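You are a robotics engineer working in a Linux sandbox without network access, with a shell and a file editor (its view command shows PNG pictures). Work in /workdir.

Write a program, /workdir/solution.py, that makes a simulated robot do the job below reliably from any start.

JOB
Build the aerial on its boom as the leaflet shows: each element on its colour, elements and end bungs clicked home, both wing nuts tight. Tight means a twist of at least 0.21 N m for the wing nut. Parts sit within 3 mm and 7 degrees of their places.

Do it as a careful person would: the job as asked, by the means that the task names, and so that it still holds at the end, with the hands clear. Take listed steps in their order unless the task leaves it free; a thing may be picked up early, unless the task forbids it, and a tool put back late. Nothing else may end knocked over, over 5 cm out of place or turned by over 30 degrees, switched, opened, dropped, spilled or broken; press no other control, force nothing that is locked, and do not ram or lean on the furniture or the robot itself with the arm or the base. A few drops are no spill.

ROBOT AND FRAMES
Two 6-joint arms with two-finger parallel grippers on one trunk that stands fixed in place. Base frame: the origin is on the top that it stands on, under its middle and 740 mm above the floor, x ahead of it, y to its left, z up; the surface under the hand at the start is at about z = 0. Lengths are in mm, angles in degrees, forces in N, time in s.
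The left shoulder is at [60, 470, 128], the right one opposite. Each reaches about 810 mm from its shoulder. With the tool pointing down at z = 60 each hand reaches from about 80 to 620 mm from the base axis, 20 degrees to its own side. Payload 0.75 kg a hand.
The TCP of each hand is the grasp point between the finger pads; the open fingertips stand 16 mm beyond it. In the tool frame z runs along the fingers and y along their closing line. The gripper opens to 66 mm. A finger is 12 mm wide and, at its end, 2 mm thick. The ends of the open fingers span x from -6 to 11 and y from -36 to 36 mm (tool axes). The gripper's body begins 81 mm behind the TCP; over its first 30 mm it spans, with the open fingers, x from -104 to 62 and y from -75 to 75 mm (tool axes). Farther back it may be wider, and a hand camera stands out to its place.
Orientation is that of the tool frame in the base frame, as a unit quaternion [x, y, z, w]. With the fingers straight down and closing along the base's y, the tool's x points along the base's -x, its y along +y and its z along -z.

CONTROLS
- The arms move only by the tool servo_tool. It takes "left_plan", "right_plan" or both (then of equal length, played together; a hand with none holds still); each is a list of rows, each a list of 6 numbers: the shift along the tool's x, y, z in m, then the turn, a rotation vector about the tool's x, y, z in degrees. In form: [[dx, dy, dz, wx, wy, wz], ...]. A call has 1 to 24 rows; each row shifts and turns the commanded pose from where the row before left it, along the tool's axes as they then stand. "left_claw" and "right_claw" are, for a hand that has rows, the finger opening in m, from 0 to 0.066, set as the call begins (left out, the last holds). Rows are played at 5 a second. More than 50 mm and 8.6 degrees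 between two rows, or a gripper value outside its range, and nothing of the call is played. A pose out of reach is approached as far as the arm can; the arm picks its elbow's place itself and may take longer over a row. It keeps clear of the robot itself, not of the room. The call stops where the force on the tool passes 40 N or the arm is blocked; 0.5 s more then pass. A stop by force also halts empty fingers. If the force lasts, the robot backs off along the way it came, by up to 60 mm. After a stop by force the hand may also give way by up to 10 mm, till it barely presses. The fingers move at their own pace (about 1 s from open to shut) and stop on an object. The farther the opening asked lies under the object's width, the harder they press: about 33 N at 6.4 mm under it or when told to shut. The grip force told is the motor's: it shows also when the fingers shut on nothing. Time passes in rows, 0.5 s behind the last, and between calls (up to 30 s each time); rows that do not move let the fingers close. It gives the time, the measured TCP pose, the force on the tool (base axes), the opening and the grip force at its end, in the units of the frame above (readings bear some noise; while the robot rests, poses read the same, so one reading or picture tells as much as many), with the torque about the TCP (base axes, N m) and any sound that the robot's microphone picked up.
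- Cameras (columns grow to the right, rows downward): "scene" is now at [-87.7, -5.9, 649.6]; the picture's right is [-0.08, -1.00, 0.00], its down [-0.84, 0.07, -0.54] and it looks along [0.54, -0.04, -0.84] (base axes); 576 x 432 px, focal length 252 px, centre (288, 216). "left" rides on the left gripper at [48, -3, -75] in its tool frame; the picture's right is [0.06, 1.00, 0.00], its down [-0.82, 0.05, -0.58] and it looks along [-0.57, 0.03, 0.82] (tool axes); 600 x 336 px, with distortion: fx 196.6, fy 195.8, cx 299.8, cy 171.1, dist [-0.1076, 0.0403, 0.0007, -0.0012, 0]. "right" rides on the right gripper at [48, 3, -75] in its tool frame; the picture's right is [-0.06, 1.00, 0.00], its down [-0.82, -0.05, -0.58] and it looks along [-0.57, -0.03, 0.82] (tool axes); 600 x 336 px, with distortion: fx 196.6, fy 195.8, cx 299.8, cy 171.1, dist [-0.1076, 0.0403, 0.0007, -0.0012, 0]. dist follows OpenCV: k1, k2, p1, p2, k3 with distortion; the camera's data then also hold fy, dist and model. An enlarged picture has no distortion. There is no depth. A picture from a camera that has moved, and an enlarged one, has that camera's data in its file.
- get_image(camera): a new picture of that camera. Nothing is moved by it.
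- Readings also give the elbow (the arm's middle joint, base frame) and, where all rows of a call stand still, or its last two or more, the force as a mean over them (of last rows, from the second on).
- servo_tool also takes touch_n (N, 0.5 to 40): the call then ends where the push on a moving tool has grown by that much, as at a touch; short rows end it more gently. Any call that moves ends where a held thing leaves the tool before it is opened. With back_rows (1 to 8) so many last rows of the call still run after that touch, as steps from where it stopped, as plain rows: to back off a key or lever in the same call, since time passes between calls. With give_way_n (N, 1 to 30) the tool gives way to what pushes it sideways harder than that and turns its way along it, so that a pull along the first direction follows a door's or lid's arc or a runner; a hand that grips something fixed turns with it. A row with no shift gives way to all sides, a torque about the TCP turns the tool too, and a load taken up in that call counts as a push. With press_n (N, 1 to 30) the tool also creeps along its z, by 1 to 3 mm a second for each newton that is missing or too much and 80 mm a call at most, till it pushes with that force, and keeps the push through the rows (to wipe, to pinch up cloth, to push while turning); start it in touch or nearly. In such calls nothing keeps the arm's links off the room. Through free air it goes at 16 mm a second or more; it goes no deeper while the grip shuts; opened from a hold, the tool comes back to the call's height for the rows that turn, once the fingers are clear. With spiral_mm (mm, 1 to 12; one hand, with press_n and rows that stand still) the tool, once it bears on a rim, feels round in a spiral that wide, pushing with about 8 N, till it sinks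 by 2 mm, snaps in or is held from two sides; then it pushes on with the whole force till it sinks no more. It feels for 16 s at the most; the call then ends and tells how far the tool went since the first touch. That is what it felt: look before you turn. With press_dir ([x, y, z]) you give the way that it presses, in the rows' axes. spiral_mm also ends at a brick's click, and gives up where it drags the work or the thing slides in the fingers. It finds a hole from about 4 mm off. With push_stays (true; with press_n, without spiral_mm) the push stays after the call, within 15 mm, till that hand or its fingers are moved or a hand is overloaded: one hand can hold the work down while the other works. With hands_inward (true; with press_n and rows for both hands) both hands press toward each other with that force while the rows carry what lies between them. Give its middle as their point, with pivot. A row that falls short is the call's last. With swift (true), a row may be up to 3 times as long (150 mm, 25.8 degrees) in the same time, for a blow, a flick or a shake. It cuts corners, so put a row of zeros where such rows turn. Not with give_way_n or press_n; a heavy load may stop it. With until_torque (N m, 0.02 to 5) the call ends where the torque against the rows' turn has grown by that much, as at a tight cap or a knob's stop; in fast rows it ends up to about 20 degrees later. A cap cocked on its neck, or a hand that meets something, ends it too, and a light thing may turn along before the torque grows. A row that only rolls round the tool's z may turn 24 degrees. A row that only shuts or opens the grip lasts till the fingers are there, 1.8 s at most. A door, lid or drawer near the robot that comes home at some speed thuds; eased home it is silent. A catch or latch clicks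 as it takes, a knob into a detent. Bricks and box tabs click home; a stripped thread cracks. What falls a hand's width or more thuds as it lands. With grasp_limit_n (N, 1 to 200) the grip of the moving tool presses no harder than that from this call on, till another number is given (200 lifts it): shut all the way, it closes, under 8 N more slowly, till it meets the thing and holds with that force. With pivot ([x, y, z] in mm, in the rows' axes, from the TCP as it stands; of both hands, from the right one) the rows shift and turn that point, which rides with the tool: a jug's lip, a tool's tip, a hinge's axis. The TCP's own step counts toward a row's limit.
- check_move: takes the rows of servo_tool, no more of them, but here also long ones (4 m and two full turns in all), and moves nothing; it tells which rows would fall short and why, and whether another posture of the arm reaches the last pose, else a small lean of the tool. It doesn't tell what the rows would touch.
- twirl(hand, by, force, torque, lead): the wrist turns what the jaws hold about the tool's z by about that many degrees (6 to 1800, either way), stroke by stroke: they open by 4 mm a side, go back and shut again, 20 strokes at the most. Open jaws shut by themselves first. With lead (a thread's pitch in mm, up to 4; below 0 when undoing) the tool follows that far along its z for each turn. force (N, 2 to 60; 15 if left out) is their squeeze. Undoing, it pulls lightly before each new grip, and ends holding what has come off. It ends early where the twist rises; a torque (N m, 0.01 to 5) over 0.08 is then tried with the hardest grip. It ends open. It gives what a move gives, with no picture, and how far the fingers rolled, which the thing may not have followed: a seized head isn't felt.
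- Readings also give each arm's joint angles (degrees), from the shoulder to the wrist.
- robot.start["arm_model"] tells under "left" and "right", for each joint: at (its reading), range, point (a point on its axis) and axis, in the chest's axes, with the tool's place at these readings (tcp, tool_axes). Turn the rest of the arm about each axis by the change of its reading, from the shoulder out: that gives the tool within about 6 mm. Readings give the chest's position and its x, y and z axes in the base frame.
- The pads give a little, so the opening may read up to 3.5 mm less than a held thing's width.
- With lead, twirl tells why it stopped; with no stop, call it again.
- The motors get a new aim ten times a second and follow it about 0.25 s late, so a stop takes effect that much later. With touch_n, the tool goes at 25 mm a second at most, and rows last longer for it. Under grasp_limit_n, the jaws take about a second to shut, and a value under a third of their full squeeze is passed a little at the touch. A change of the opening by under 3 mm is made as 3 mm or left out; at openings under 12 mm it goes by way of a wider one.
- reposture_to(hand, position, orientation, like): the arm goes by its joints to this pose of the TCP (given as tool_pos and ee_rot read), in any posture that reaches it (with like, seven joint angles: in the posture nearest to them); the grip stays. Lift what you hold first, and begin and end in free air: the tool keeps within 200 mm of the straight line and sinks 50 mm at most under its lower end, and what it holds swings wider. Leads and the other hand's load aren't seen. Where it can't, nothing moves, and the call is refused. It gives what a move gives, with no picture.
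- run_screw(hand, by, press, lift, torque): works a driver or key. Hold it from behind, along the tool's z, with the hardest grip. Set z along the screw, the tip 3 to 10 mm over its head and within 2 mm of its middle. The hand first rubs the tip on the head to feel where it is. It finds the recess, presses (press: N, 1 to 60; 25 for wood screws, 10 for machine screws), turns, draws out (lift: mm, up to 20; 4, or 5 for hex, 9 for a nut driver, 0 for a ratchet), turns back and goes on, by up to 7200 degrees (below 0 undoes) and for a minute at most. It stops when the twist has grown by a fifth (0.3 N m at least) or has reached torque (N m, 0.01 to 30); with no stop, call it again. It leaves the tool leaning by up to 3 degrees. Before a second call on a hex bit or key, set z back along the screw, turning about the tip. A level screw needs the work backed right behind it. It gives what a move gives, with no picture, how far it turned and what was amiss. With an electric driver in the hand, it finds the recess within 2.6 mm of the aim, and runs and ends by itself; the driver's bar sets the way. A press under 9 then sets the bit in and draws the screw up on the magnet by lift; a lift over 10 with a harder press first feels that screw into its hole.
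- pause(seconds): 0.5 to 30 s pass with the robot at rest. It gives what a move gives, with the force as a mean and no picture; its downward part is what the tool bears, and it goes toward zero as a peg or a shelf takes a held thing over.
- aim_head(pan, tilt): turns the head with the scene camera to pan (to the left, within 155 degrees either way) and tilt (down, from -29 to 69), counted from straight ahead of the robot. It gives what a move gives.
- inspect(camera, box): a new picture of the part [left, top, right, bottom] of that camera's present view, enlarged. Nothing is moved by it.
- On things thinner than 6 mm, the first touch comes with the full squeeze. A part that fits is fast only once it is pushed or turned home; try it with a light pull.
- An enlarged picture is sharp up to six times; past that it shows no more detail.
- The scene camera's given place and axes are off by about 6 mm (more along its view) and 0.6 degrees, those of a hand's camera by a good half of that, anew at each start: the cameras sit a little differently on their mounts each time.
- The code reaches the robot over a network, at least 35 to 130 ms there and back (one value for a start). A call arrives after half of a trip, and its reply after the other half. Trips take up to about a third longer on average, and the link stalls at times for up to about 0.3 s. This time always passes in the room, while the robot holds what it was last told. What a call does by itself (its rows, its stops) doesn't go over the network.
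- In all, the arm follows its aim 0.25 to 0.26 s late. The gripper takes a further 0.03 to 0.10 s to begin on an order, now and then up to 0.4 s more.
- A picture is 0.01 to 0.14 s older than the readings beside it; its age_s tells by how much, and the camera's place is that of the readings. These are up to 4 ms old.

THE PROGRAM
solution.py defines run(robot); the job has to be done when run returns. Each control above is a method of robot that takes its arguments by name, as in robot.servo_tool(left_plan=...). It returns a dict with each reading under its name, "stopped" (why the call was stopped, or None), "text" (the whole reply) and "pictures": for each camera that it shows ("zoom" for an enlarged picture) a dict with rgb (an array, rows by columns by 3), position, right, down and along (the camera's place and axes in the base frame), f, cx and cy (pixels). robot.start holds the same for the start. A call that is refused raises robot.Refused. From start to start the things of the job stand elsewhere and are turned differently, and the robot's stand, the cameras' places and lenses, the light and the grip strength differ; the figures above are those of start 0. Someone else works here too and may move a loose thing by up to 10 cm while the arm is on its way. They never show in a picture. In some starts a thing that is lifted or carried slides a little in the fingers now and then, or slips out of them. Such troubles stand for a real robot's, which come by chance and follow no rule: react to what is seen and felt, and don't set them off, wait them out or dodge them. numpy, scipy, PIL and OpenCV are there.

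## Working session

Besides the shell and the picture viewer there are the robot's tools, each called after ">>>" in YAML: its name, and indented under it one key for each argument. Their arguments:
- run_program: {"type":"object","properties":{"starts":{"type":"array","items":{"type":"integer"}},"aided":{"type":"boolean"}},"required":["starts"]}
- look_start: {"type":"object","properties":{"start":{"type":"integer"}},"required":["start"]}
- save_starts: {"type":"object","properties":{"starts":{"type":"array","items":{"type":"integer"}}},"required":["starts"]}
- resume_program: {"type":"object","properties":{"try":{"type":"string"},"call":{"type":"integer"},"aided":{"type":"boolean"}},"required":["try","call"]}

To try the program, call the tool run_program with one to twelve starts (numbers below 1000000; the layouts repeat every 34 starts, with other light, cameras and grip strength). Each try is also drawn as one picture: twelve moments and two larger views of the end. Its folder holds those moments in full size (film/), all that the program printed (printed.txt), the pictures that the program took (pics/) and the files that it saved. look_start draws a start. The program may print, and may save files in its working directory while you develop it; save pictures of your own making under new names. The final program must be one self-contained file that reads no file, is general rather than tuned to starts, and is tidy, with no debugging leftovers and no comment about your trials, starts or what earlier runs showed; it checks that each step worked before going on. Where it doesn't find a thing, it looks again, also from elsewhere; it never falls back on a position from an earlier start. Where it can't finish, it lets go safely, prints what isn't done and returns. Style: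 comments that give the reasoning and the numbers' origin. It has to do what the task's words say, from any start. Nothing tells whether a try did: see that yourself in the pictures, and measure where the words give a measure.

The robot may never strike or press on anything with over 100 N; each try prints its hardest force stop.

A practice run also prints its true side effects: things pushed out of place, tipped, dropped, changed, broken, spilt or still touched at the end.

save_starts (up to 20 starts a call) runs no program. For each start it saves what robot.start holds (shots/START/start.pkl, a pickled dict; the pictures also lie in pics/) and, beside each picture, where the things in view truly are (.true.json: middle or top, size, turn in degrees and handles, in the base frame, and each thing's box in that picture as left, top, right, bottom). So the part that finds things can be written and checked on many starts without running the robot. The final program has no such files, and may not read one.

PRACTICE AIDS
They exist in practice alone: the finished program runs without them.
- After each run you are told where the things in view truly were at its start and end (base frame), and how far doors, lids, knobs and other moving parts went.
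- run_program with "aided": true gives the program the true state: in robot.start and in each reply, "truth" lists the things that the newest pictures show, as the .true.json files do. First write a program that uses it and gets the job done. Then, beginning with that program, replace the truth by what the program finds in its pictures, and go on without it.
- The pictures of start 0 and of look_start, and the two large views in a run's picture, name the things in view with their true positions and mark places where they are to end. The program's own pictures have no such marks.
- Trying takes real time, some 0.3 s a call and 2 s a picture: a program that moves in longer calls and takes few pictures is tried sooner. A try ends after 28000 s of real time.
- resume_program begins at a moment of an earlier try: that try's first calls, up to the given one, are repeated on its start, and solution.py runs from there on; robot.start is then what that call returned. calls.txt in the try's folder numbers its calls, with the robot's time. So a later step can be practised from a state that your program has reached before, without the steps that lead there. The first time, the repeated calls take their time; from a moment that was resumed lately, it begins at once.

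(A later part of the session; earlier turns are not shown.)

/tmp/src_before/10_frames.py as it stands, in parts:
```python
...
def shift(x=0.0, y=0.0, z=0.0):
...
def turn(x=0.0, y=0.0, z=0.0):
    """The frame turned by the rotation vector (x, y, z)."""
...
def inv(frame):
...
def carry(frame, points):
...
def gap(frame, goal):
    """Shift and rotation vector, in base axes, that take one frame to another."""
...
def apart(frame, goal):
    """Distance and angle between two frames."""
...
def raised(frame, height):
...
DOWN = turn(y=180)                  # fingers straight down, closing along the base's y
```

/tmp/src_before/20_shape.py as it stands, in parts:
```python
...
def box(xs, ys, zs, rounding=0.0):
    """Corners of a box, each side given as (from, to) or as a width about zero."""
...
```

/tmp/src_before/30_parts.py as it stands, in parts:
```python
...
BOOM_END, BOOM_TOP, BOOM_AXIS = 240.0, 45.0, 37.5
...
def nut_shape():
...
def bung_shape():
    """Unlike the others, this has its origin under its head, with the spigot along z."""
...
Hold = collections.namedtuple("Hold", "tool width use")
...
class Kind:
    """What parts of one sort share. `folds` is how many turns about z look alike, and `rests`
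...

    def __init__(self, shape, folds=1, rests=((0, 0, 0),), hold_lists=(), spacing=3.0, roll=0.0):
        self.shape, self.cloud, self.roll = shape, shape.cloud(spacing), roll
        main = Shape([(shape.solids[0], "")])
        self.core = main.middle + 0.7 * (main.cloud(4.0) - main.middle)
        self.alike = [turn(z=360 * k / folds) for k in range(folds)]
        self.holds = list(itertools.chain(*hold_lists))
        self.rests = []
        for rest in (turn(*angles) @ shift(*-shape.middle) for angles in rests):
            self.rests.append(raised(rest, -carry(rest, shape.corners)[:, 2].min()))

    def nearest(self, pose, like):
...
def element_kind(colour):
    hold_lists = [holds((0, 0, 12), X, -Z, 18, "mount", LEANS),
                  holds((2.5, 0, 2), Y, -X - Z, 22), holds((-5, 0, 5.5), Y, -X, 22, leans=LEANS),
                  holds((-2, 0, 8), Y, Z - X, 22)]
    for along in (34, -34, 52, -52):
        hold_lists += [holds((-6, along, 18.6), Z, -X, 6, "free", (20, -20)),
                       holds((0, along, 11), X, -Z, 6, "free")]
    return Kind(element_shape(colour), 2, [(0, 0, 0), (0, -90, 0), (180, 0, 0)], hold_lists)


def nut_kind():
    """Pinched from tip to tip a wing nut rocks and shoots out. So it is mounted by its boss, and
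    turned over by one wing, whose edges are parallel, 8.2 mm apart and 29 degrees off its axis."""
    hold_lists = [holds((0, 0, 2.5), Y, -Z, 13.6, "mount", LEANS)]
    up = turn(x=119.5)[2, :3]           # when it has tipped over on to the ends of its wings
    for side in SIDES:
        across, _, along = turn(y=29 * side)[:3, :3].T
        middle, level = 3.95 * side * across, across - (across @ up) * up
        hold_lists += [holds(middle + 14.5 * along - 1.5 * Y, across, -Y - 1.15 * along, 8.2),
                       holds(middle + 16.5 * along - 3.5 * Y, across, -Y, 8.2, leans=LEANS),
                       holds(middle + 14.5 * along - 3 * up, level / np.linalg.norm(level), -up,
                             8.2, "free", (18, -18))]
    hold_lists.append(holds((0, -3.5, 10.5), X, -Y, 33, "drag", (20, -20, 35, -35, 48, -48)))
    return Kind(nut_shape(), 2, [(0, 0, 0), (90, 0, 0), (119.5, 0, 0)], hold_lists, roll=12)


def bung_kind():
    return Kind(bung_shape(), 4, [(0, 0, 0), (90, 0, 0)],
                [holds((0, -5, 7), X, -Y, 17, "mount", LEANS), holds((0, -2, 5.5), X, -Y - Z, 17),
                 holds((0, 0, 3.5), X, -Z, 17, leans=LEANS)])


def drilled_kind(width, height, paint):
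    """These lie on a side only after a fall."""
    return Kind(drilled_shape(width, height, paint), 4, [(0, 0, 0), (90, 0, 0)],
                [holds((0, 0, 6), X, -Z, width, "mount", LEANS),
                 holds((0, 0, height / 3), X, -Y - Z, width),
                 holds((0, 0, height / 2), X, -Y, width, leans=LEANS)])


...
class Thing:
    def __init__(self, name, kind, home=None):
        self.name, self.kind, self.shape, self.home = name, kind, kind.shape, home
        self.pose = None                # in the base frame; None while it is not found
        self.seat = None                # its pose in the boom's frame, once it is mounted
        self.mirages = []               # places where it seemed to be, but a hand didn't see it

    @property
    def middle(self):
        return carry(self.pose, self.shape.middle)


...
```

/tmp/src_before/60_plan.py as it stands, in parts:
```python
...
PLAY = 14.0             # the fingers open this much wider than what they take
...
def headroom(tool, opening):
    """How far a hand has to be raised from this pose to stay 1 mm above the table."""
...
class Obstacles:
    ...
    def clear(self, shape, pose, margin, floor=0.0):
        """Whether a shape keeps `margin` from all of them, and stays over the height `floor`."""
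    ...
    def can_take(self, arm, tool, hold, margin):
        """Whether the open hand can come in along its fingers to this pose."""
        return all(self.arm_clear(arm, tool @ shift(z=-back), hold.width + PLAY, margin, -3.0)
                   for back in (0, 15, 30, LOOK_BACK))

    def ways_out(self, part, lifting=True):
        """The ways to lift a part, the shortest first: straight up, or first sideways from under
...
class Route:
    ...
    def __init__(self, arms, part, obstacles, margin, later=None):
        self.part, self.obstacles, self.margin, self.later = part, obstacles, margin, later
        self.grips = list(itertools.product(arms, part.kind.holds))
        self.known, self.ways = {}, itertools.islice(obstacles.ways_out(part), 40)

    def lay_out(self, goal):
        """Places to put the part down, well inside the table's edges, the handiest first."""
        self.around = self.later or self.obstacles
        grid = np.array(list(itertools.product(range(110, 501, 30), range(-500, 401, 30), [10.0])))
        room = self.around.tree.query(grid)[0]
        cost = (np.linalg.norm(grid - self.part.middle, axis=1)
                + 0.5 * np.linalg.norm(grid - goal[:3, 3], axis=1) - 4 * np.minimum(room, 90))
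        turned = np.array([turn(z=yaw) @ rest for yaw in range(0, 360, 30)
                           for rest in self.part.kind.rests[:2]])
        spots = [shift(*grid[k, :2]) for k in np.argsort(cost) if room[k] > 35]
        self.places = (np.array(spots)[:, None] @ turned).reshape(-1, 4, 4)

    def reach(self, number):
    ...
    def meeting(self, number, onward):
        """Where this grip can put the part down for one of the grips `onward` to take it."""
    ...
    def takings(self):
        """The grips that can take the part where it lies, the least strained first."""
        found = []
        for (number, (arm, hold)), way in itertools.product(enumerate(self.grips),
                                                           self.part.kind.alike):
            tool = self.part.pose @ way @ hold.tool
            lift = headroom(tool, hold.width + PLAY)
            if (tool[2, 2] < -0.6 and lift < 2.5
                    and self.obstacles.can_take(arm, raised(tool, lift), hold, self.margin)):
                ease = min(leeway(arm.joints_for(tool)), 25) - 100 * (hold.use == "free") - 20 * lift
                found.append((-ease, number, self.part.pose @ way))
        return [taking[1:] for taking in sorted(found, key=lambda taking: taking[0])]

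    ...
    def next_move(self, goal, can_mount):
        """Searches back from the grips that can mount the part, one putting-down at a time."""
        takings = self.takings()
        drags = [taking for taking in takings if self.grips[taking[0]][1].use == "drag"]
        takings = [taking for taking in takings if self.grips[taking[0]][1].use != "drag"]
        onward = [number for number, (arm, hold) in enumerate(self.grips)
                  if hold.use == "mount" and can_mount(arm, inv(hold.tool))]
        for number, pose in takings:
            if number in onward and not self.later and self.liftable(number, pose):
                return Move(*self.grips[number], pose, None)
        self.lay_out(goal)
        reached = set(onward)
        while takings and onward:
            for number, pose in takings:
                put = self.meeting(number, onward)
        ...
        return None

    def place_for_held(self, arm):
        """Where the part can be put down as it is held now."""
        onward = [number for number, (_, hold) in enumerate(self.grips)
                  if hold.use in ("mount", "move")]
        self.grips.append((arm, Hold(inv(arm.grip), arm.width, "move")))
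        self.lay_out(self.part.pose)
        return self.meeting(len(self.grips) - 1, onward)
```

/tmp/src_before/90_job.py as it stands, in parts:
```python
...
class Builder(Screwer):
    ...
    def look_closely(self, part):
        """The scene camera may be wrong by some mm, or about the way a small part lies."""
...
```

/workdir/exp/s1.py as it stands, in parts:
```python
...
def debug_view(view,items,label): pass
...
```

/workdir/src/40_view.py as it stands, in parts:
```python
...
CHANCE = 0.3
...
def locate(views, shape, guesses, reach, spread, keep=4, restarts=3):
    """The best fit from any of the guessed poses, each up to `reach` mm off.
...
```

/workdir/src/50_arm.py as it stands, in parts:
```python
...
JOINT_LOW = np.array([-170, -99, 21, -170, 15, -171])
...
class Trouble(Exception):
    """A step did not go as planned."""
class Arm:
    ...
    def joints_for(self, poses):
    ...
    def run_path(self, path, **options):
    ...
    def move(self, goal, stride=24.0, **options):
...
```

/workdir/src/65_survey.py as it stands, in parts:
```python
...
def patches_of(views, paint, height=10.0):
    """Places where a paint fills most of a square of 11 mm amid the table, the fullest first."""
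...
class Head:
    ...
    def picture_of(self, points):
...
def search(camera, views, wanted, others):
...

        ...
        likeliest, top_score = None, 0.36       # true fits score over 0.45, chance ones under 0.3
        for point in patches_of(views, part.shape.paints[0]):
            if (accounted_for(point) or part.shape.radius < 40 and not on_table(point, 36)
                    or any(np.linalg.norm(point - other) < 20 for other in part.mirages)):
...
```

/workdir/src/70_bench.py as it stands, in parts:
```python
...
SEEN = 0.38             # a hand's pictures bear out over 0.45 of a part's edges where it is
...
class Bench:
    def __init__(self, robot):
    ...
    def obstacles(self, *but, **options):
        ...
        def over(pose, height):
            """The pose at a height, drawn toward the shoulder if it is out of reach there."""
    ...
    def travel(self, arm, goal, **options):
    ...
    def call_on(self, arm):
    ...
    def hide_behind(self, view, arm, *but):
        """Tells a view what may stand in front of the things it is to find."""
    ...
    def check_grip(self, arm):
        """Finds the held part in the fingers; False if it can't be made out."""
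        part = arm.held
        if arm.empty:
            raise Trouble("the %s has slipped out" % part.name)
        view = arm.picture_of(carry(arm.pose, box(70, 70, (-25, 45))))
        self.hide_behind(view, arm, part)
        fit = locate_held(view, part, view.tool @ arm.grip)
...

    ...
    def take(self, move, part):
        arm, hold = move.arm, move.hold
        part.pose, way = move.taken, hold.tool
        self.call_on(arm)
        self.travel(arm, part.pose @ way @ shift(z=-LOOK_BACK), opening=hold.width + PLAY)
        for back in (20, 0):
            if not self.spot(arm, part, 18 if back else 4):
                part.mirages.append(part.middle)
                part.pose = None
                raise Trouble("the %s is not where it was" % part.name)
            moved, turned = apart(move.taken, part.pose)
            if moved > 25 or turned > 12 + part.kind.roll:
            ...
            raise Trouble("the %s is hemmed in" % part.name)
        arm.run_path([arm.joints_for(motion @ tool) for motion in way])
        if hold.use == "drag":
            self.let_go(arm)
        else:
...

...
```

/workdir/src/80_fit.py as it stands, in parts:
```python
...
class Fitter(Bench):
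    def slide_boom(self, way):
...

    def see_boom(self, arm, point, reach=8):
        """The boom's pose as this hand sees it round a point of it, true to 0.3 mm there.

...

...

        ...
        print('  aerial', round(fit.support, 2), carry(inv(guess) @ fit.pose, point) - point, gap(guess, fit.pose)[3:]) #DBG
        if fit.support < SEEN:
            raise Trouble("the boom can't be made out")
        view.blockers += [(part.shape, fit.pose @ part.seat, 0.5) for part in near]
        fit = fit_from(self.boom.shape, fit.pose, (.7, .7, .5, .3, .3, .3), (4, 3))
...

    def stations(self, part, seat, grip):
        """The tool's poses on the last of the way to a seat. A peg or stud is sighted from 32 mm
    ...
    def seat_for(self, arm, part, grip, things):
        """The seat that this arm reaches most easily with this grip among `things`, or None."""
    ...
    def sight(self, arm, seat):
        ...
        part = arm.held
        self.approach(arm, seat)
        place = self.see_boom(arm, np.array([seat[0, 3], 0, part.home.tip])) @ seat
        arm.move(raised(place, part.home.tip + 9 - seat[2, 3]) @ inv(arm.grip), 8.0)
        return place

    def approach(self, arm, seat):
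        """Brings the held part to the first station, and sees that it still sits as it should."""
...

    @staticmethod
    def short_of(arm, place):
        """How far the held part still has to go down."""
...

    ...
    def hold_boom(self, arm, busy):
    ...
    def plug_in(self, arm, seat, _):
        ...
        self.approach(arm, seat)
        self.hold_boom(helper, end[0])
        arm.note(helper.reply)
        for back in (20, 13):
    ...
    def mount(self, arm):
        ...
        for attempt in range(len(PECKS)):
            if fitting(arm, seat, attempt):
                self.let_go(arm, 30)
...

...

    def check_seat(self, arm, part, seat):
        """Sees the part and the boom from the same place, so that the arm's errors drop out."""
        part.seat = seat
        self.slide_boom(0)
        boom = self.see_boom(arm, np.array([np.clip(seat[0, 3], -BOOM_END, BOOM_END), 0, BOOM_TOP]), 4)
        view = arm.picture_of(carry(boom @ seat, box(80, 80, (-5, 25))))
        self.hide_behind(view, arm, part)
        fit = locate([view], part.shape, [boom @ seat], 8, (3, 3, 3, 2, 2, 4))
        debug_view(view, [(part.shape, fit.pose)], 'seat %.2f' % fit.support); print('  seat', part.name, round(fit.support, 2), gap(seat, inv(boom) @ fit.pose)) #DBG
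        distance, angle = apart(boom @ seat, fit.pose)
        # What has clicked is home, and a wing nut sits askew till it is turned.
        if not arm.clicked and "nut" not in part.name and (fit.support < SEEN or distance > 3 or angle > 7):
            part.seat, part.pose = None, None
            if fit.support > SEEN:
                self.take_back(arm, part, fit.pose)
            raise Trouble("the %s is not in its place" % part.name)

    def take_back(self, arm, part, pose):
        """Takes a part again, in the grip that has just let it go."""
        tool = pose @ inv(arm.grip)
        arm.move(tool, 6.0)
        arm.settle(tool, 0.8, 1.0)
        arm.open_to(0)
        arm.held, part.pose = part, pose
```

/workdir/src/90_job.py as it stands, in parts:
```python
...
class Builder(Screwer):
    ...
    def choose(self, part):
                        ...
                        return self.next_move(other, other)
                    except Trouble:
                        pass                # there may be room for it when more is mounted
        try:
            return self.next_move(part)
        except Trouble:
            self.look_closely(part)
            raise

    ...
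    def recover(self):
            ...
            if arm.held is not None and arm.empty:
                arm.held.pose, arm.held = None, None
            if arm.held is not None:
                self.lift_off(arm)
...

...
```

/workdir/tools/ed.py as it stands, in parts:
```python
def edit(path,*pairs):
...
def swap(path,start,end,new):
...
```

```bash
cd /workdir; sed -n 434,480p runs/039_start19/printed.txt | cut -c1-170; grep -h " nut 0\.\|^\[v[0-9]*\]  nut" runs/038_start1/printed.txt | cut -c1-100 | head -40; tail -40 runs/039_start19/printed.txt | cut -c1-150 | head -5; sed -n 140,156p runs/039_start19/printed.txt | cut -c1-170
```

```text
[v279]  aerial 0.45 [ 1.86  0.74 -0.74] [ 0.34  0.06 -0.28]
[v280]  boom 0.48 [ 1.6   0.6  -0.85] [ 0.36  0.18 -0.48]
  peck [0. 0.] [ 1.18  0.41  2.35  0.24 -0.43  0.06] past entry 4.2 [-0.7 -1.3 -1.1]
  grip first nut 0.67 0.68 [ 0.34  0.15 -0.6  -0.42 -0.02  0.33] [ 0.38  0.16 -0.67 -0.57  0.05  0.29] 12.4
[v281]  push [ 0.45  0.29  0.42  0.24 -0.09 -0.04] [0.51 0.65 6.12]
  aerial 0.47 [ 0.34  0.38 -1.06] [-0.16  0.17 -0.01]
[v282]  boom 0.55 [-0.05  0.51 -1.47] [-0.01  0.35  0.16]
[v283]  seat first nut 0.73 [-0.17  1.05  1.65 -0.43 -0.16 -1.95]
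  fork right 0 0
[v284]  nut 0.66 [-69.05   0.54  76.57] yaw -2
  stroke -125 160.0 False [ 1.28  0.73  1.86  0.14 -0.11 -0.14]
[v285]  nut 0.71 [-71.28   1.02  75.73] yaw 117
  stroke -64 160.0 False [ 2.48 -0.08 -1.82  0.14 -0.1  -0.22]
[v286]  nut 0.68 [-71.95   1.14  75.31] yaw 116
  stroke -63 160.0 False [ 0.59 -0.75 -0.25 -0.25  0.03  0.11]
[v287]  nut 0.65 [-70.62   1.21  75.1 ] yaw 116
  stroke -63 160.0 False [ 0.68 -1.19 -0.58  0.    0.08  0.06]
[v288]  nut 0.67 [-70.54   1.17  74.73] yaw 117
  stroke -63 160.0 False [ 1.2  -0.33  0.31 -0.09  0.    0.19]
[v289]  nut 0.69 [-70.92   1.29  74.19] yaw 117
  stroke -64 160.0 False [ 0.49 -1.35  0.28 -0.34 -0.05  0.36]
[v290]  nut 0.66 [-70.31   0.94  74.18] yaw 117
  stroke -64 160.0 False [-1.37 -0.68  0.58 -0.15  0.09  0.55]
[v291]  nut 0.69 [-69.23   1.11  74.28] yaw 118
  stroke -65 160.0 False [ 2.32  0.3   1.72  0.37 -0.22  0.24]
[v292]  nut 0.64 [-69.28   1.07  73.61] yaw -72
  stroke -55 160.0 False [-1.26 -1.31 -2.45 -0.22  0.19  0.45]
[v293]  nut 0.65 [-69.61   0.78  73.34] yaw -63
  stroke -64 160.0 False [ 0.92 -0.91  0.17  0.16  0.05  0.27]
[v294]  nut 0.64 [-69.35   0.95  73.06] yaw -63
  stroke -64 160.0 False [ 0.05 -1.96 -1.1  -0.17 -0.07  0.4 ]
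[v295]  nut 0.59 [-69.46   0.88  72.83] yaw -63
  stroke -64 96.0 True [ 1.29 -2.63 -2.57 -0.35  0.06  0.26]
   twist 101.0 0.15 12.2 [-2.08 -3.83 -3.13] [-0.26 -1.14 -2.2  -0.23  0.21  0.16]
   twist 107.0 0.24 12.2 [ 0.28 -1.68 -1.02] [ 0.06 -1.37 -1.18 -0.43  0.11  0.22]
   twist 113.0 0.27 12.4 [ 0.11 -2.74 -0.16] [ 0.47 -1.44 -1.19 -0.33  0.13  0.15]
   twist 119.0 0.29 12.4 [-0.81 -4.1  -1.  ] [ 0.58 -1.43 -1.39 -0.38  0.11  0.18]
   twist 125.0 0.36 12.4 [ 0.52 -3.96 -0.36] [ 0.7  -1.45 -1.39 -0.36  0.19  0.14]
   twist 131.0 0.4 12.4 [ 0.43 -5.85 -0.39] [ 0.74 -1.38 -1.29 -0.22  0.03  0.18]
   twist 137.0 0.44 12.7 [-1.5  -9.42 -1.74] [ 0.89 -1.15 -0.9  -0.18  0.1   0.17]
   twist 144.0 0.46 12.7 [ -3.34 -12.66  -4.85] [ 1.25 -0.72 -0.38 -0.21 -0.08  0.26]
   twist 150.0 0.51 12.9 [ -1.36 -10.45  -2.87] [ 1.08 -0.64 -0.59 -0.02 -0.18  0.29]
   twist 156.0 0.5 12.9 [ 1.79 -6.39 -3.24] [ 0.54 -0.38  0.03 -0.05 -0.19  0.39]
[v296]  nut 0.57 [-68.57   0.72  72.99] yaw 111
STATE 1343 wall 2080 cpu 309 sim 2358
MOVE 1351 second nut right 29 move [ 123. -276.    7.] [ 140. -110.]
[v297]  spot second nut 0.66 [-1.56  0.13  2.43 -0.48  0.39  0.18]
[v25]  spot first nut 0.68 [-1.93  1.41  1.9   2.53  2.56 -0.16]
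[v26]  spot first nut 0.7 [ 0.03 -0.22  0.24 -1.95 -1.99 -0.82]
  grip first nut 0.64 0.66 [ 1.15 -0.27 -0.14 -0.25  0.05 -0.68] [ 1.12 -0.28 -0.04 -0.26 -0.01 -0.6
[v27]  grip first nut 0.63 0.65 [0.02 0.1  0.   0.68 0.28 0.28] [0.02 0.09 0.   0.69 0.25 0.21] 6.9
[v28][v29]  spot first nut 0.58 [ 1.79 -0.73  1.49 -0.21 16.21 -3.03]
[v30]  spot first nut 0.66 [ 0.74 -1.28  0.01  0.14  1.01 -0.1 ]
[v31]  spot first nut 0.77 [-0.38  0.04  0.18 -0.31 -0.18 -0.06]
  grip first nut 0.74 0.73 [-0.02  0.03 -0.3   0.33 -0.22  0.44] [-0.02  0.03 -0.3   0.32 -0.23  0.4
[v32]  grip first nut 0.71 0.74 [-0.21  0.07  0.32  0.03 -0.9  -0.03] [-0.35  0.06  0.37  0.45 -2.4 
[v33][v34]  spot first nut 0.62 [-0.25  0.14  1.39  0.45  0.2   1.02]
[v35]  spot first nut 0.65 [ 0.33  0.5   1.26 -0.11  0.24 -0.02]
[v36]  spot first nut 0.71 [ 0.2   0.06  0.62 -0.27 -0.17  0.13]
  grip first nut 0.7 0.71 [-0.08  0.    0.44  0.04 -0.02  0.04] [ 0.4   0.08  0.08 -0.3   1.77 -0.03
[v37]  grip first nut 0.67 0.66 [0.   0.   0.   0.04 0.22 0.08] [ 0.01  0.01 -0.    0.03  0.3   0.12
  grip first nut 0.73 0.73 [-0.1   0.06  0.22 -0.32 -0.01 -0.09] [ 0.55  0.03 -0.23 -0.25  2.62 -0.1
[v42]  seat first nut 0.75 [ 0.49 -0.15  1.18  0.06 -0.09  0.02]
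[v43]  nut 0.59 [-69.95  -0.94  76.55] yaw 46
[v44]  nut 0.77 [-68.82   0.5   76.74] yaw -157
[v45]  nut 0.76 [-69.79   0.37  76.68] yaw -168
[v46]  nut 0.79 [-69.99   0.37  76.31] yaw -168
[v47]  nut 0.76 [-69.     0.45  75.93] yaw -168
[v48]  nut 0.76 [-69.21   0.47  75.83] yaw -168
[v49]  nut 0.76 [-69.56   0.46  75.16] yaw -169
[v50]  nut 0.77 [-69.56   0.17  74.67] yaw 10
[v51]  nut 0.79 [-69.03   0.26  74.51] yaw 12
[v52]  nut 0.77 [-69.24   0.54  73.99] yaw 12
[v53]  nut 0.75 [-69.15   1.27  73.69] yaw 13
[v54]  nut 0.74 [-69.76   0.98  73.36] yaw 11
[v55]  nut 0.75 [-69.43   0.59  73.11] yaw 22
[v56]  nut 0.65 [-69.47  -0.4   72.42] yaw 151
[v57]  spot second nut 0.75 [ 0.25 -0.29  1.63 -0.19  0.28  0.88]
[v58]  spot second nut 0.78 [-0.09  0.07  0.21 -0.04  0.03 -0.19]
  grip second nut 0.77 0.77 [-0.3   0.04  0.16  0.22  0.16 -0.24] [-0.32  0.04  0.16 -0.02  0.11 -0.
[v59]  grip second nut 0.81 0.8 [ 0.09 -0.12  0.03  0.41  0.41  0.08] [ 0.1  -0.12  0.02  0.49  0.44
[v60][v61]  spot second nut 0.64 [ 0.69 -0.59  2.16  0.21  0.17  0.22]
[v62]  spot second nut 0.63 [ 0.88 -0.97  0.45 -0.05  0.24 -0.51]
[v63]  spot second nut 0.68 [ 0.42  0.07  0.07 -0.22 -0.13  0.  ]
  grip second nut 0.72 0.72 [ 0.91  0.06  0.31 -0.28 -0.01 -0.02] [ 0.91  0.06  0.33 -0.29 -0.02 -0.
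[v64]  grip second nut 0.66 0.68 [-0.21 -0.14  0.39  0.41  0.02  0.29] [-0.28 -0.11  0.48  0.25 -0.1
  grip second nut 0.66 0.65 [ 0.11  0.12 -0.23 -0.43 -0.43 -0.35] [-0.27  0.13  0.07 -0.4  -1.53 -0.
   twist 107.0 0.24 12.2 [ 0.28 -1.68 -1.02] [ 0.06 -1.37 -1.18 -0.43  0.11  0.22]
   twist 113.0 0.27 12.4 [ 0.11 -2.74 -0.16] [ 0.47 -1.44 -1.19 -0.33  0.13  0.15]
   twist 119.0 0.29 12.4 [-0.81 -4.1  -1.  ] [ 0.58 -1.43 -1.39 -0.38  0.11  0.18]
   twist 125.0 0.36 12.4 [ 0.52 -3.96 -0.36] [ 0.7  -1.45 -1.39 -0.36  0.19  0.14]
   twist 131.0 0.4 12.4 [ 0.43 -5.85 -0.39] [ 0.74 -1.38 -1.29 -0.22  0.03  0.18]
[v121][v122]  spot first nut 0.56 [ -2.29   0.4    2.62   0.58 -16.18   0.62]
STATE 337 wall 506 cpu 136 sim 613
MOVE 345 red element right 10 move [ 382. -645.    9.] [ 470. -500.]
[v123]  spot red element 0.69 [-1.69  2.17  0.86  0.16  0.07  0.54]
[v124]  spot red element 0.75 [-0.71 -0.2  -0.78 -0.32  0.16  0.54]
  closed 21.4 22 [ 0.15 -0.14  0.59 -0.1  -0.14  0.11]
  grip red element 0.25 0.63 [-0.36  0.26  2.77 -0.37 -0.54 -0.66] [  0.61  -0.01   0.78   0.46 -22.64  -0.39] 20.9
[v125]Trying again: no clear way for the right hand
  grip red element 0.63 0.63 [-0.1   0.03 -0.38 -0.02 -1.02 -0.02] [-0.1   0.03 -0.36 -0.01 -1.02 -0.02] 20.9
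[v126]  grip red element 0.62 0.62 [ 0.02 -0.01 -0.02  0.08 -0.27  0.14] [-0.    0.01 -0.1   0.11 -0.48  0.14] 20.9
[v127][v128]  spot red element 0.67 [-0.56  0.39  0.37  0.21  0.78 -0.16]
STATE 368 wall 554 cpu 146 sim 676
MOVE 376 red element right 10 move [ 469. -500.    9.] [ 470. -500.]
[v129]  spot red element 0.24 [-2.11 -3.3  23.09  0.41 -0.31 -1.78]
Trying again: the red element is not where it was
STATE 384 wall 577 cpu 153 sim 704
[v130]  search red element [ 517. -437.] 0.6 0.6
```

```bash
cd /workdir; cat > /tmp/e.py <<'E'
exec(open('/workdir/tools/ed.py').read())
edit('src/30_parts.py',
'''    def __init__(self, shape, folds=1, rests=((0, 0, 0),), hold_lists=(), spacing=3.0, roll=0.0):''',
'''    def __init__(self, shape, folds=1, rests=(turn(),), hold_lists=(), spacing=3.0, roll=0.0):''',
'''        self.rests = []
        for rest in (turn(*angles) @ shift(*-shape.middle) for angles in rests):
            self.rests.append(raised(rest, -carry(rest, shape.corners)[:, 2].min()))
''','''        self.rests = [self.on_table(rest) for rest in rests]

    def on_table(self, pose):
        """The pose, turned like this one, that touches the table with its middle over the origin."""
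        pose = shift(*-carry(pose, self.shape.middle)) @ pose
        return raised(pose, -carry(pose, self.shape.corners)[:, 2].min())
''',
'''[(0, 0, 0), (0, -90, 0), (180, 0, 0)], hold_lists)''','''[turn(), turn(y=-90), turn(x=180)], hold_lists)''',
'''    return Kind(nut_shape(), 2, [(0, 0, 0), (90, 0, 0), (119.5, 0, 0)], hold_lists, roll=12)''',
'''    # On its side it can roll 17 degrees either way before a wing touches the table.
    rests = [turn()] + [turn(x=90) @ turn(z=roll) for roll in (0, 17, -17)] + [turn(x=119.5)]
    return Kind(nut_shape(), 2, rests, hold_lists, roll=12)''',
'''    return Kind(bung_shape(), 4, [(0, 0, 0), (90, 0, 0)],''','''    return Kind(bung_shape(), 4, [turn(), turn(x=90)],''',
'''paint), 4, [(0, 0, 0), (90, 0, 0)],''','''paint), 4, [turn(), turn(x=90)],''',
'''        self.mirages = []               # places where it seemed to be, but a hand didn't see it

    @property
    def middle(self):
        return carry(self.pose, self.shape.middle)
''','''        self.last_seen = None           # where its middle was before it was lost
        self.mirages = []               # places where it seemed to be, but a hand didn't see it
        self.tries = collections.Counter()      # of each grip, since it was last in a hand

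    @property
    def middle(self):
        return carry(self.pose, self.shape.middle)

    def lose(self, mirage=False):
        self.last_seen, self.pose, self.seat = self.middle, None, None
        self.mirages += [self.last_seen] * mirage
''')

edit('src/60_plan.py',
'''        """Whether the open hand can come in along its fingers to this pose."""
        return all(''','''        """Whether the open hand can come in along its fingers to this pose, and rise from it
        without passing the wrist's singularity."""
        rise = np.array([raised(tool @ shift(z=-back), height)
                         for back in (0, LOOK_BACK) for height in (20, 45, 70)])
        if (arm.joints_for(rise)[:, 4] < JOINT_LOW[4] - 3).any():
            return False
        return all(''',
'''        self.known, self.ways = {}, itertools.islice(obstacles.ways_out(part), 40)

    def lay_out(self, goal):
        """Places to put the part down, well inside the table's edges, the handiest first."""
        self.around = self.later or self.obstacles
''','''        self.around, self.ways = later or obstacles, itertools.islice(obstacles.ways_out(part), 40)
        self.places, self.known = None, {}

    def lay_out(self, goal, rests):
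        """Places to put the part down, well inside the table's edges, the handiest first."""
''',
'''        turned = np.array([turn(z=yaw) @ rest for yaw in range(0, 360, 30)
                           for rest in self.part.kind.rests[:2]])
''','''        turned = np.array([turn(z=yaw) @ rest for yaw in range(0, 360, 30) for rest in rests])
''',
'''        self.places = (np.array(spots)[:, None] @ turned).reshape(-1, 4, 4)
''','''        self.places, self.known = (np.array(spots)[:, None] @ turned).reshape(-1, 4, 4), {}
''',
'''        """The grips that can take the part where it lies, the least strained first."""
''','''        """The grips that can take the part where it lies, the least strained first. One that has
        failed twice is passed over."""
''',
'''            if (tool[2, 2] < -0.6 and lift < 2.5
''','''            if (tool[2, 2] < -0.6 and lift < 2.5 and self.part.tries[arm, id(hold)] < 2
''',
'''        self.lay_out(goal)
''','''        self.lay_out(goal, self.part.kind.rests[:2])
''')
swap('src/60_plan.py','    def place_for_held(self, arm):',None,'''    def place_for_held(self, arm):
        """Where the held part can be laid on a face, or else just be lowered as it hangs."""
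        kind, held = self.part.kind, len(self.grips)
        onward = [number for number, (_, hold) in enumerate(self.grips)
                  if hold.use in ("mount", "move")]
        self.grips.append((arm, Hold(inv(arm.grip), arm.width, "move")))
        self.lay_out(self.part.pose, kind.rests[:2])
        place = self.meeting(held, onward)
        if place is None:
            hanging = kind.on_table(DOWN @ arm.grip)
            lift = headroom(hanging @ inv(arm.grip), arm.width + PLAY)
            self.lay_out(self.part.pose, [raised(hanging, lift)])
            place = self.meeting(held, [held])
        return place
''')

edit('src/65_survey.py',
'''        for point in patches_of(views, part.shape.paints[0]):
''','''        points = patches_of(views, part.shape.paints[0])
        if part.last_seen is not None:          # what is moved or dropped doesn't go far
            points.sort(key=lambda point: np.linalg.norm(point - part.last_seen))
        for point in points:
''')

edit('src/70_bench.py',
'''        part.pose, way = move.taken, hold.tool
        self.call_on(arm)
''','''        part.pose, way = move.taken, hold.tool
        part.tries[arm, id(hold)] += 1
        self.call_on(arm)
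''',
'''                part.mirages.append(part.middle)
                part.pose = None
''','''                part.lose(mirage=True)
''',
'''        arm.run_path([arm.joints_for(motion @ tool) for motion in way])
''','''        arm.run_path([arm.joints_for(motion @ tool) for motion in way])
        part.tries.clear()
''')

edit('src/80_fit.py',
'''    def see_boom(self, arm, point, reach=8):''','''    def see_boom(self, arm, point, reach=8, needed=True):''',
'''        if fit.support < SEEN:
            raise Trouble("the boom can't be made out")
''','''        if fit.support < CHANCE:
            if needed:
                raise Trouble("the boom can't be made out")
            return guess
''',
'''        part = arm.held
        self.approach(arm, seat)
        place =''','''        part = arm.held
        place =''',
'''        self.approach(arm, seat)
        self.hold_boom(helper, end[0])
''','''        self.hold_boom(helper, end[0])
''',
'''        part = arm.held
        seat = self.seat_for(arm, part, arm.grip, self.things.values())
        if seat is None:
            raise Trouble("the %s can't be mounted as it is held" % part.name)
        fitting =''','''        part = arm.held
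        fitting =''',
'''            if fitting(arm, seat, attempt):''','''            seat = self.approach(arm)
            if fitting(arm, seat, attempt):''')
swap('src/80_fit.py','    def approach(self, arm, seat):','    @staticmethod\n    def short_of','''    def approach(self, arm):
        """Brings the held part to the first station of a seat, and gives that seat. If the part
        has swung in the fingers on the way, the seat and the station are chosen anew."""
        part = arm.held
        for _ in range(3):
            seat = self.seat_for(arm, part, arm.grip, self.things.values())
            if seat is None:
                break
            station = self.stations(part, seat, arm.grip)[0]
            distance, angle = apart(arm.pose, station)
            if distance < 45 and angle < 25:
                arm.move(station, 8.0)
            else:
                self.travel(arm, station)
            if not self.check_grip(arm):
                break
            if apart(station, self.stations(part, seat, arm.grip)[0])[1] < 6:
                return seat
        raise Trouble("the %s can't be mounted as it is held" % part.name)

''')
swap('src/80_fit.py','    def check_seat(self, arm, part, seat):','    def take_back','''    def check_seat(self, arm, part, seat):
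        """Sees the part and the boom from the same place, so that the arm's errors drop out.

        What has clicked is home, and a wing nut sits askew till it is turned. Depth is what the
        camera tells worst, and no part can sit too low, so only a part that sits high is off."""
        part.seat = seat
        self.slide_boom(0)
        point = np.array([np.clip(seat[0, 3], -BOOM_END, BOOM_END), 0, BOOM_TOP])
        for _ in range(2):
            place = self.see_boom(arm, point, 4, needed=False) @ seat
            if arm.clicked or "nut" in part.name:
                return
            view = arm.picture_of(carry(place, box(80, 80, (-5, 25))))
            self.hide_behind(view, arm, part)
            fit = locate([view], part.shape, [place], 8, (3, 3, 3, 2, 2, 4))
            debug_view(view, [(part.shape, fit.pose)], 'seat %.2f' % fit.support); print('  seat', part.name, round(fit.support, 2), gap(place, fit.pose)) #DBG
            miss = gap(place, fit.pose)
            if (fit.support > SEEN and np.hypot(*miss[:2]) < 3 and -8 < miss[2] < 3
                    and np.linalg.norm(miss[3:]) < 7):
                return
            arm.move(arm.pose @ shift(z=-30), 10.0)
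        part.lose()
        if fit.support > SEEN:
            self.take_back(arm, part, fit.pose)
        raise Trouble("the %s is not in its place" % part.name)

''')

edit('src/90_job.py',
'''                    part.pose = None
        for view in views:''','''                    part.lose()
        for view in views:''',
'''                    part.mirages.append(part.middle)
                    part.pose = None
                return
''','''                    part.lose(mirage=True)
                return
''',
'''        except Trouble:
            self.look_closely(part)
            raise
''','''        except Trouble:
            for other in self.parts:
                other.tries.clear()
            self.look_closely(part)
            raise
''',
'''                arm.held.pose, arm.held = None, None
''','''                arm.held.lose()
                arm.held = None
''')
E
python3 /tmp/e.py; tools/x.sh; cat exp/p2.py; cat exp/s1.py
```

```text
2376 solution.py
"""dry run of the job's planning on surveyed layouts"""
exec(open('/workdir/exp/off.py').read())
import io,contextlib
def dry(st,verbose=True):
    P=pickle.load(open(f'/workdir/exp/sv{st}.pkl','rb')); b=Builder.__new__(Builder); b.things=all_things(); b.arms=[fake_arm(s) for s in('left','right')]
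    b.parts=[t for t in b.things.values() if t.home]; b.boom,b.cradle=b.things['boom'],b.things['cradle']
    for k,p in P.items(): b.things[k].pose=p
    out=[]; T=time.time(); n=0
    for part in b.parts:
        if part.pose is None: part.seat=part.home.seats[0]; b.slide_boom(0); continue
        for it in range(12):
            t=time.time()
            try: moved,m=b.choose(part)
            except Trouble as e: pickle.dump({k:(t.pose,t.seat) for k,t in b.things.items()},open('/tmp/fail%d_%s.pkl'%(st,part.name.replace(' ','_')),'wb')); out.append('FAIL %s'%e); part.seat=part.home.seats[0]; b.slide_boom(0); break
            n+=1; arm=m.arm; note=''
            moved.pose=m.taken; tool=m.taken@m.hold.tool; arm.opening=66; arm.joints=arm.joints_for(shift(250,470*arm.sign,300)@DOWN)
            if b.way_to(arm,tool@shift(z=-LOOK_BACK),opening=0) is None:
                arm.opening=m.hold.width+PLAY
                if b.way_to(arm,tool@shift(z=-LOOK_BACK)) is None: note+='!noway'
            ob=b.obstacles(moved); w=ob.way_out(arm,tool,m.hold.width,ob.ways_out(moved,m.hold.use!='drag')); arm.held,arm.grip,arm.opening=moved,inv(m.hold.tool),m.hold.width
            if leeway(arm.joints_for(w[-1]@tool))<-4: note+='!liftreach'
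            arm.joints=arm.joints_for(w[-1]@tool)
            if m.put is None:
                seat=b.seat_for(arm,part,arm.grip,b.things.values()); goal=b.stations(part,seat,arm.grip)[0]
            else: goal=raised(m.put,45)@inv(arm.grip)
            if '!lift' not in note and b.way_to(arm,goal) is None: note+='!nocarry'
            arm.held=None
            out.append('%s:%s%d%s%s%s%s'%(moved.name.replace('first ','1').replace('second ','2')[:3],arm.side[0],[h is m.hold for h in moved.kind.holds].index(True),'f'*(m.hold.use=='free'),'~'*bool(np.hypot(*(w[-1]@tool-tool)[:2,3])>1 or w[-1][0,0]<.99)+'D'*(m.hold.use=='drag'),'*' if m.put is None else '>(%d,%d)'%tuple(m.put[:2,3]),note)+('[%.0fs]'%(time.time()-t) if time.time()-t>8 else ''))
            if m.put is None: part.seat=seat; b.slide_boom(0); break
            moved.pose=m.put
        else: out.append('LOOP'); part.seat=part.home.seats[0]; b.slide_boom(0)
    print(st,n,'moves %.0fs'%(time.time()-T),' '.join(out),flush=True)
if __name__=='__main__':
    for st in map(int,sys.argv[1:]): dry(st)
exec(open('/workdir/tools/dev.py').read())
import io, contextlib
DV=[]
def debug_view(view,items,label): pass
class FakeHead:
    def __init__(s,st):
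        s.pics=[loadpic(f) for f in sorted(glob.glob(f'/workdir/runs/02[23]_start{st}/pics/*zoom.png'))]; s.error=np.eye(4); s.n=0
        s.wide=loadpic(sorted(glob.glob(f'/workdir/runs/02[23]_start{st}/pics/*scene.png'))[-1])
    def view(s,p):
        v=View(p); v.frame=v.frame@s.error; v.blockers=[(ROBOT_FEET,np.eye(4),0.)]; return v
    def picture_of(s,pts):
        s.n+=1; V=[s.view(p) for p in s.pics]
        if np.ptp(pts[:,2])>200: return V[-1]
        c=pts.mean(0); v=max(V[:8],key=lambda v:(np.minimum(v.project(c),v.size-v.project(c))/v.size).min())
        return v if v.shows(c[None],20)[0] or 1 else s.view(s.wide)
def survey(st):
    things=all_things(); h=FakeHead(st); views=[h.view(p) for p in h.pics[:8]]
    stand=Shape([(s,'') for k in('boom','cradle') for s in things[k].shape.solids])
    things['boom'].pose=things['cradle'].pose=find_boom(h,views,stand); things['leaflet'].pose=find_leaflet(h,things['leaflet'])
    T=list(things.values()); search(h,views,T[:13],T[13:])
    return things,h
if __name__=='__main__':
  for st in map(int,sys.argv[1:]):
    t=time.time(); buf=io.StringIO(); DV.clear()
    with contextlib.redirect_stdout(buf): things,h=survey(st)
    L=buf.getvalue().split('\n'); open(f'/tmp/sv{st}.txt','w').write(buf.getvalue())
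    print(st,'%.0fs'%(time.time()-t),h.n,'pics',L[0][:10],L[1][:17],'missing',[k for k,x in things.items() if x.pose is None],'boom',things['boom'].pose[:2,3].round())
    pickle.dump({k:x.pose for k,x in things.items()},open(f'/workdir/exp/sv{st}.pkl','wb'))
    v=h.view(h.wide); v.blockers=[]; Image.fromarray(overlay(v,[(x.shape,x.pose) for x in things.values() if x.pose is not None],2)[80:760]).save(f'/tmp/sv{st}.png')
    f=f'/workdir/shots/{st}/pics/000_scene.true.json'
    tr=json.load(open(f))['things'] if glob.glob(f) else []
    if tr:
        tb=[x for x in tr if 'boom' in x['name']][0]; C=shift(*tb['centre'][:2])@turn(z=tb['yaw'])@inv(things['boom'].pose); P=np.array([x['centre'] for x in tr])
        print('   ',{k[:9]:np.linalg.norm((P-carry(C,x.middle))[:,:2],axis=1).min().round(1).item() for k,x in things.items() if x.pose is not None})
```

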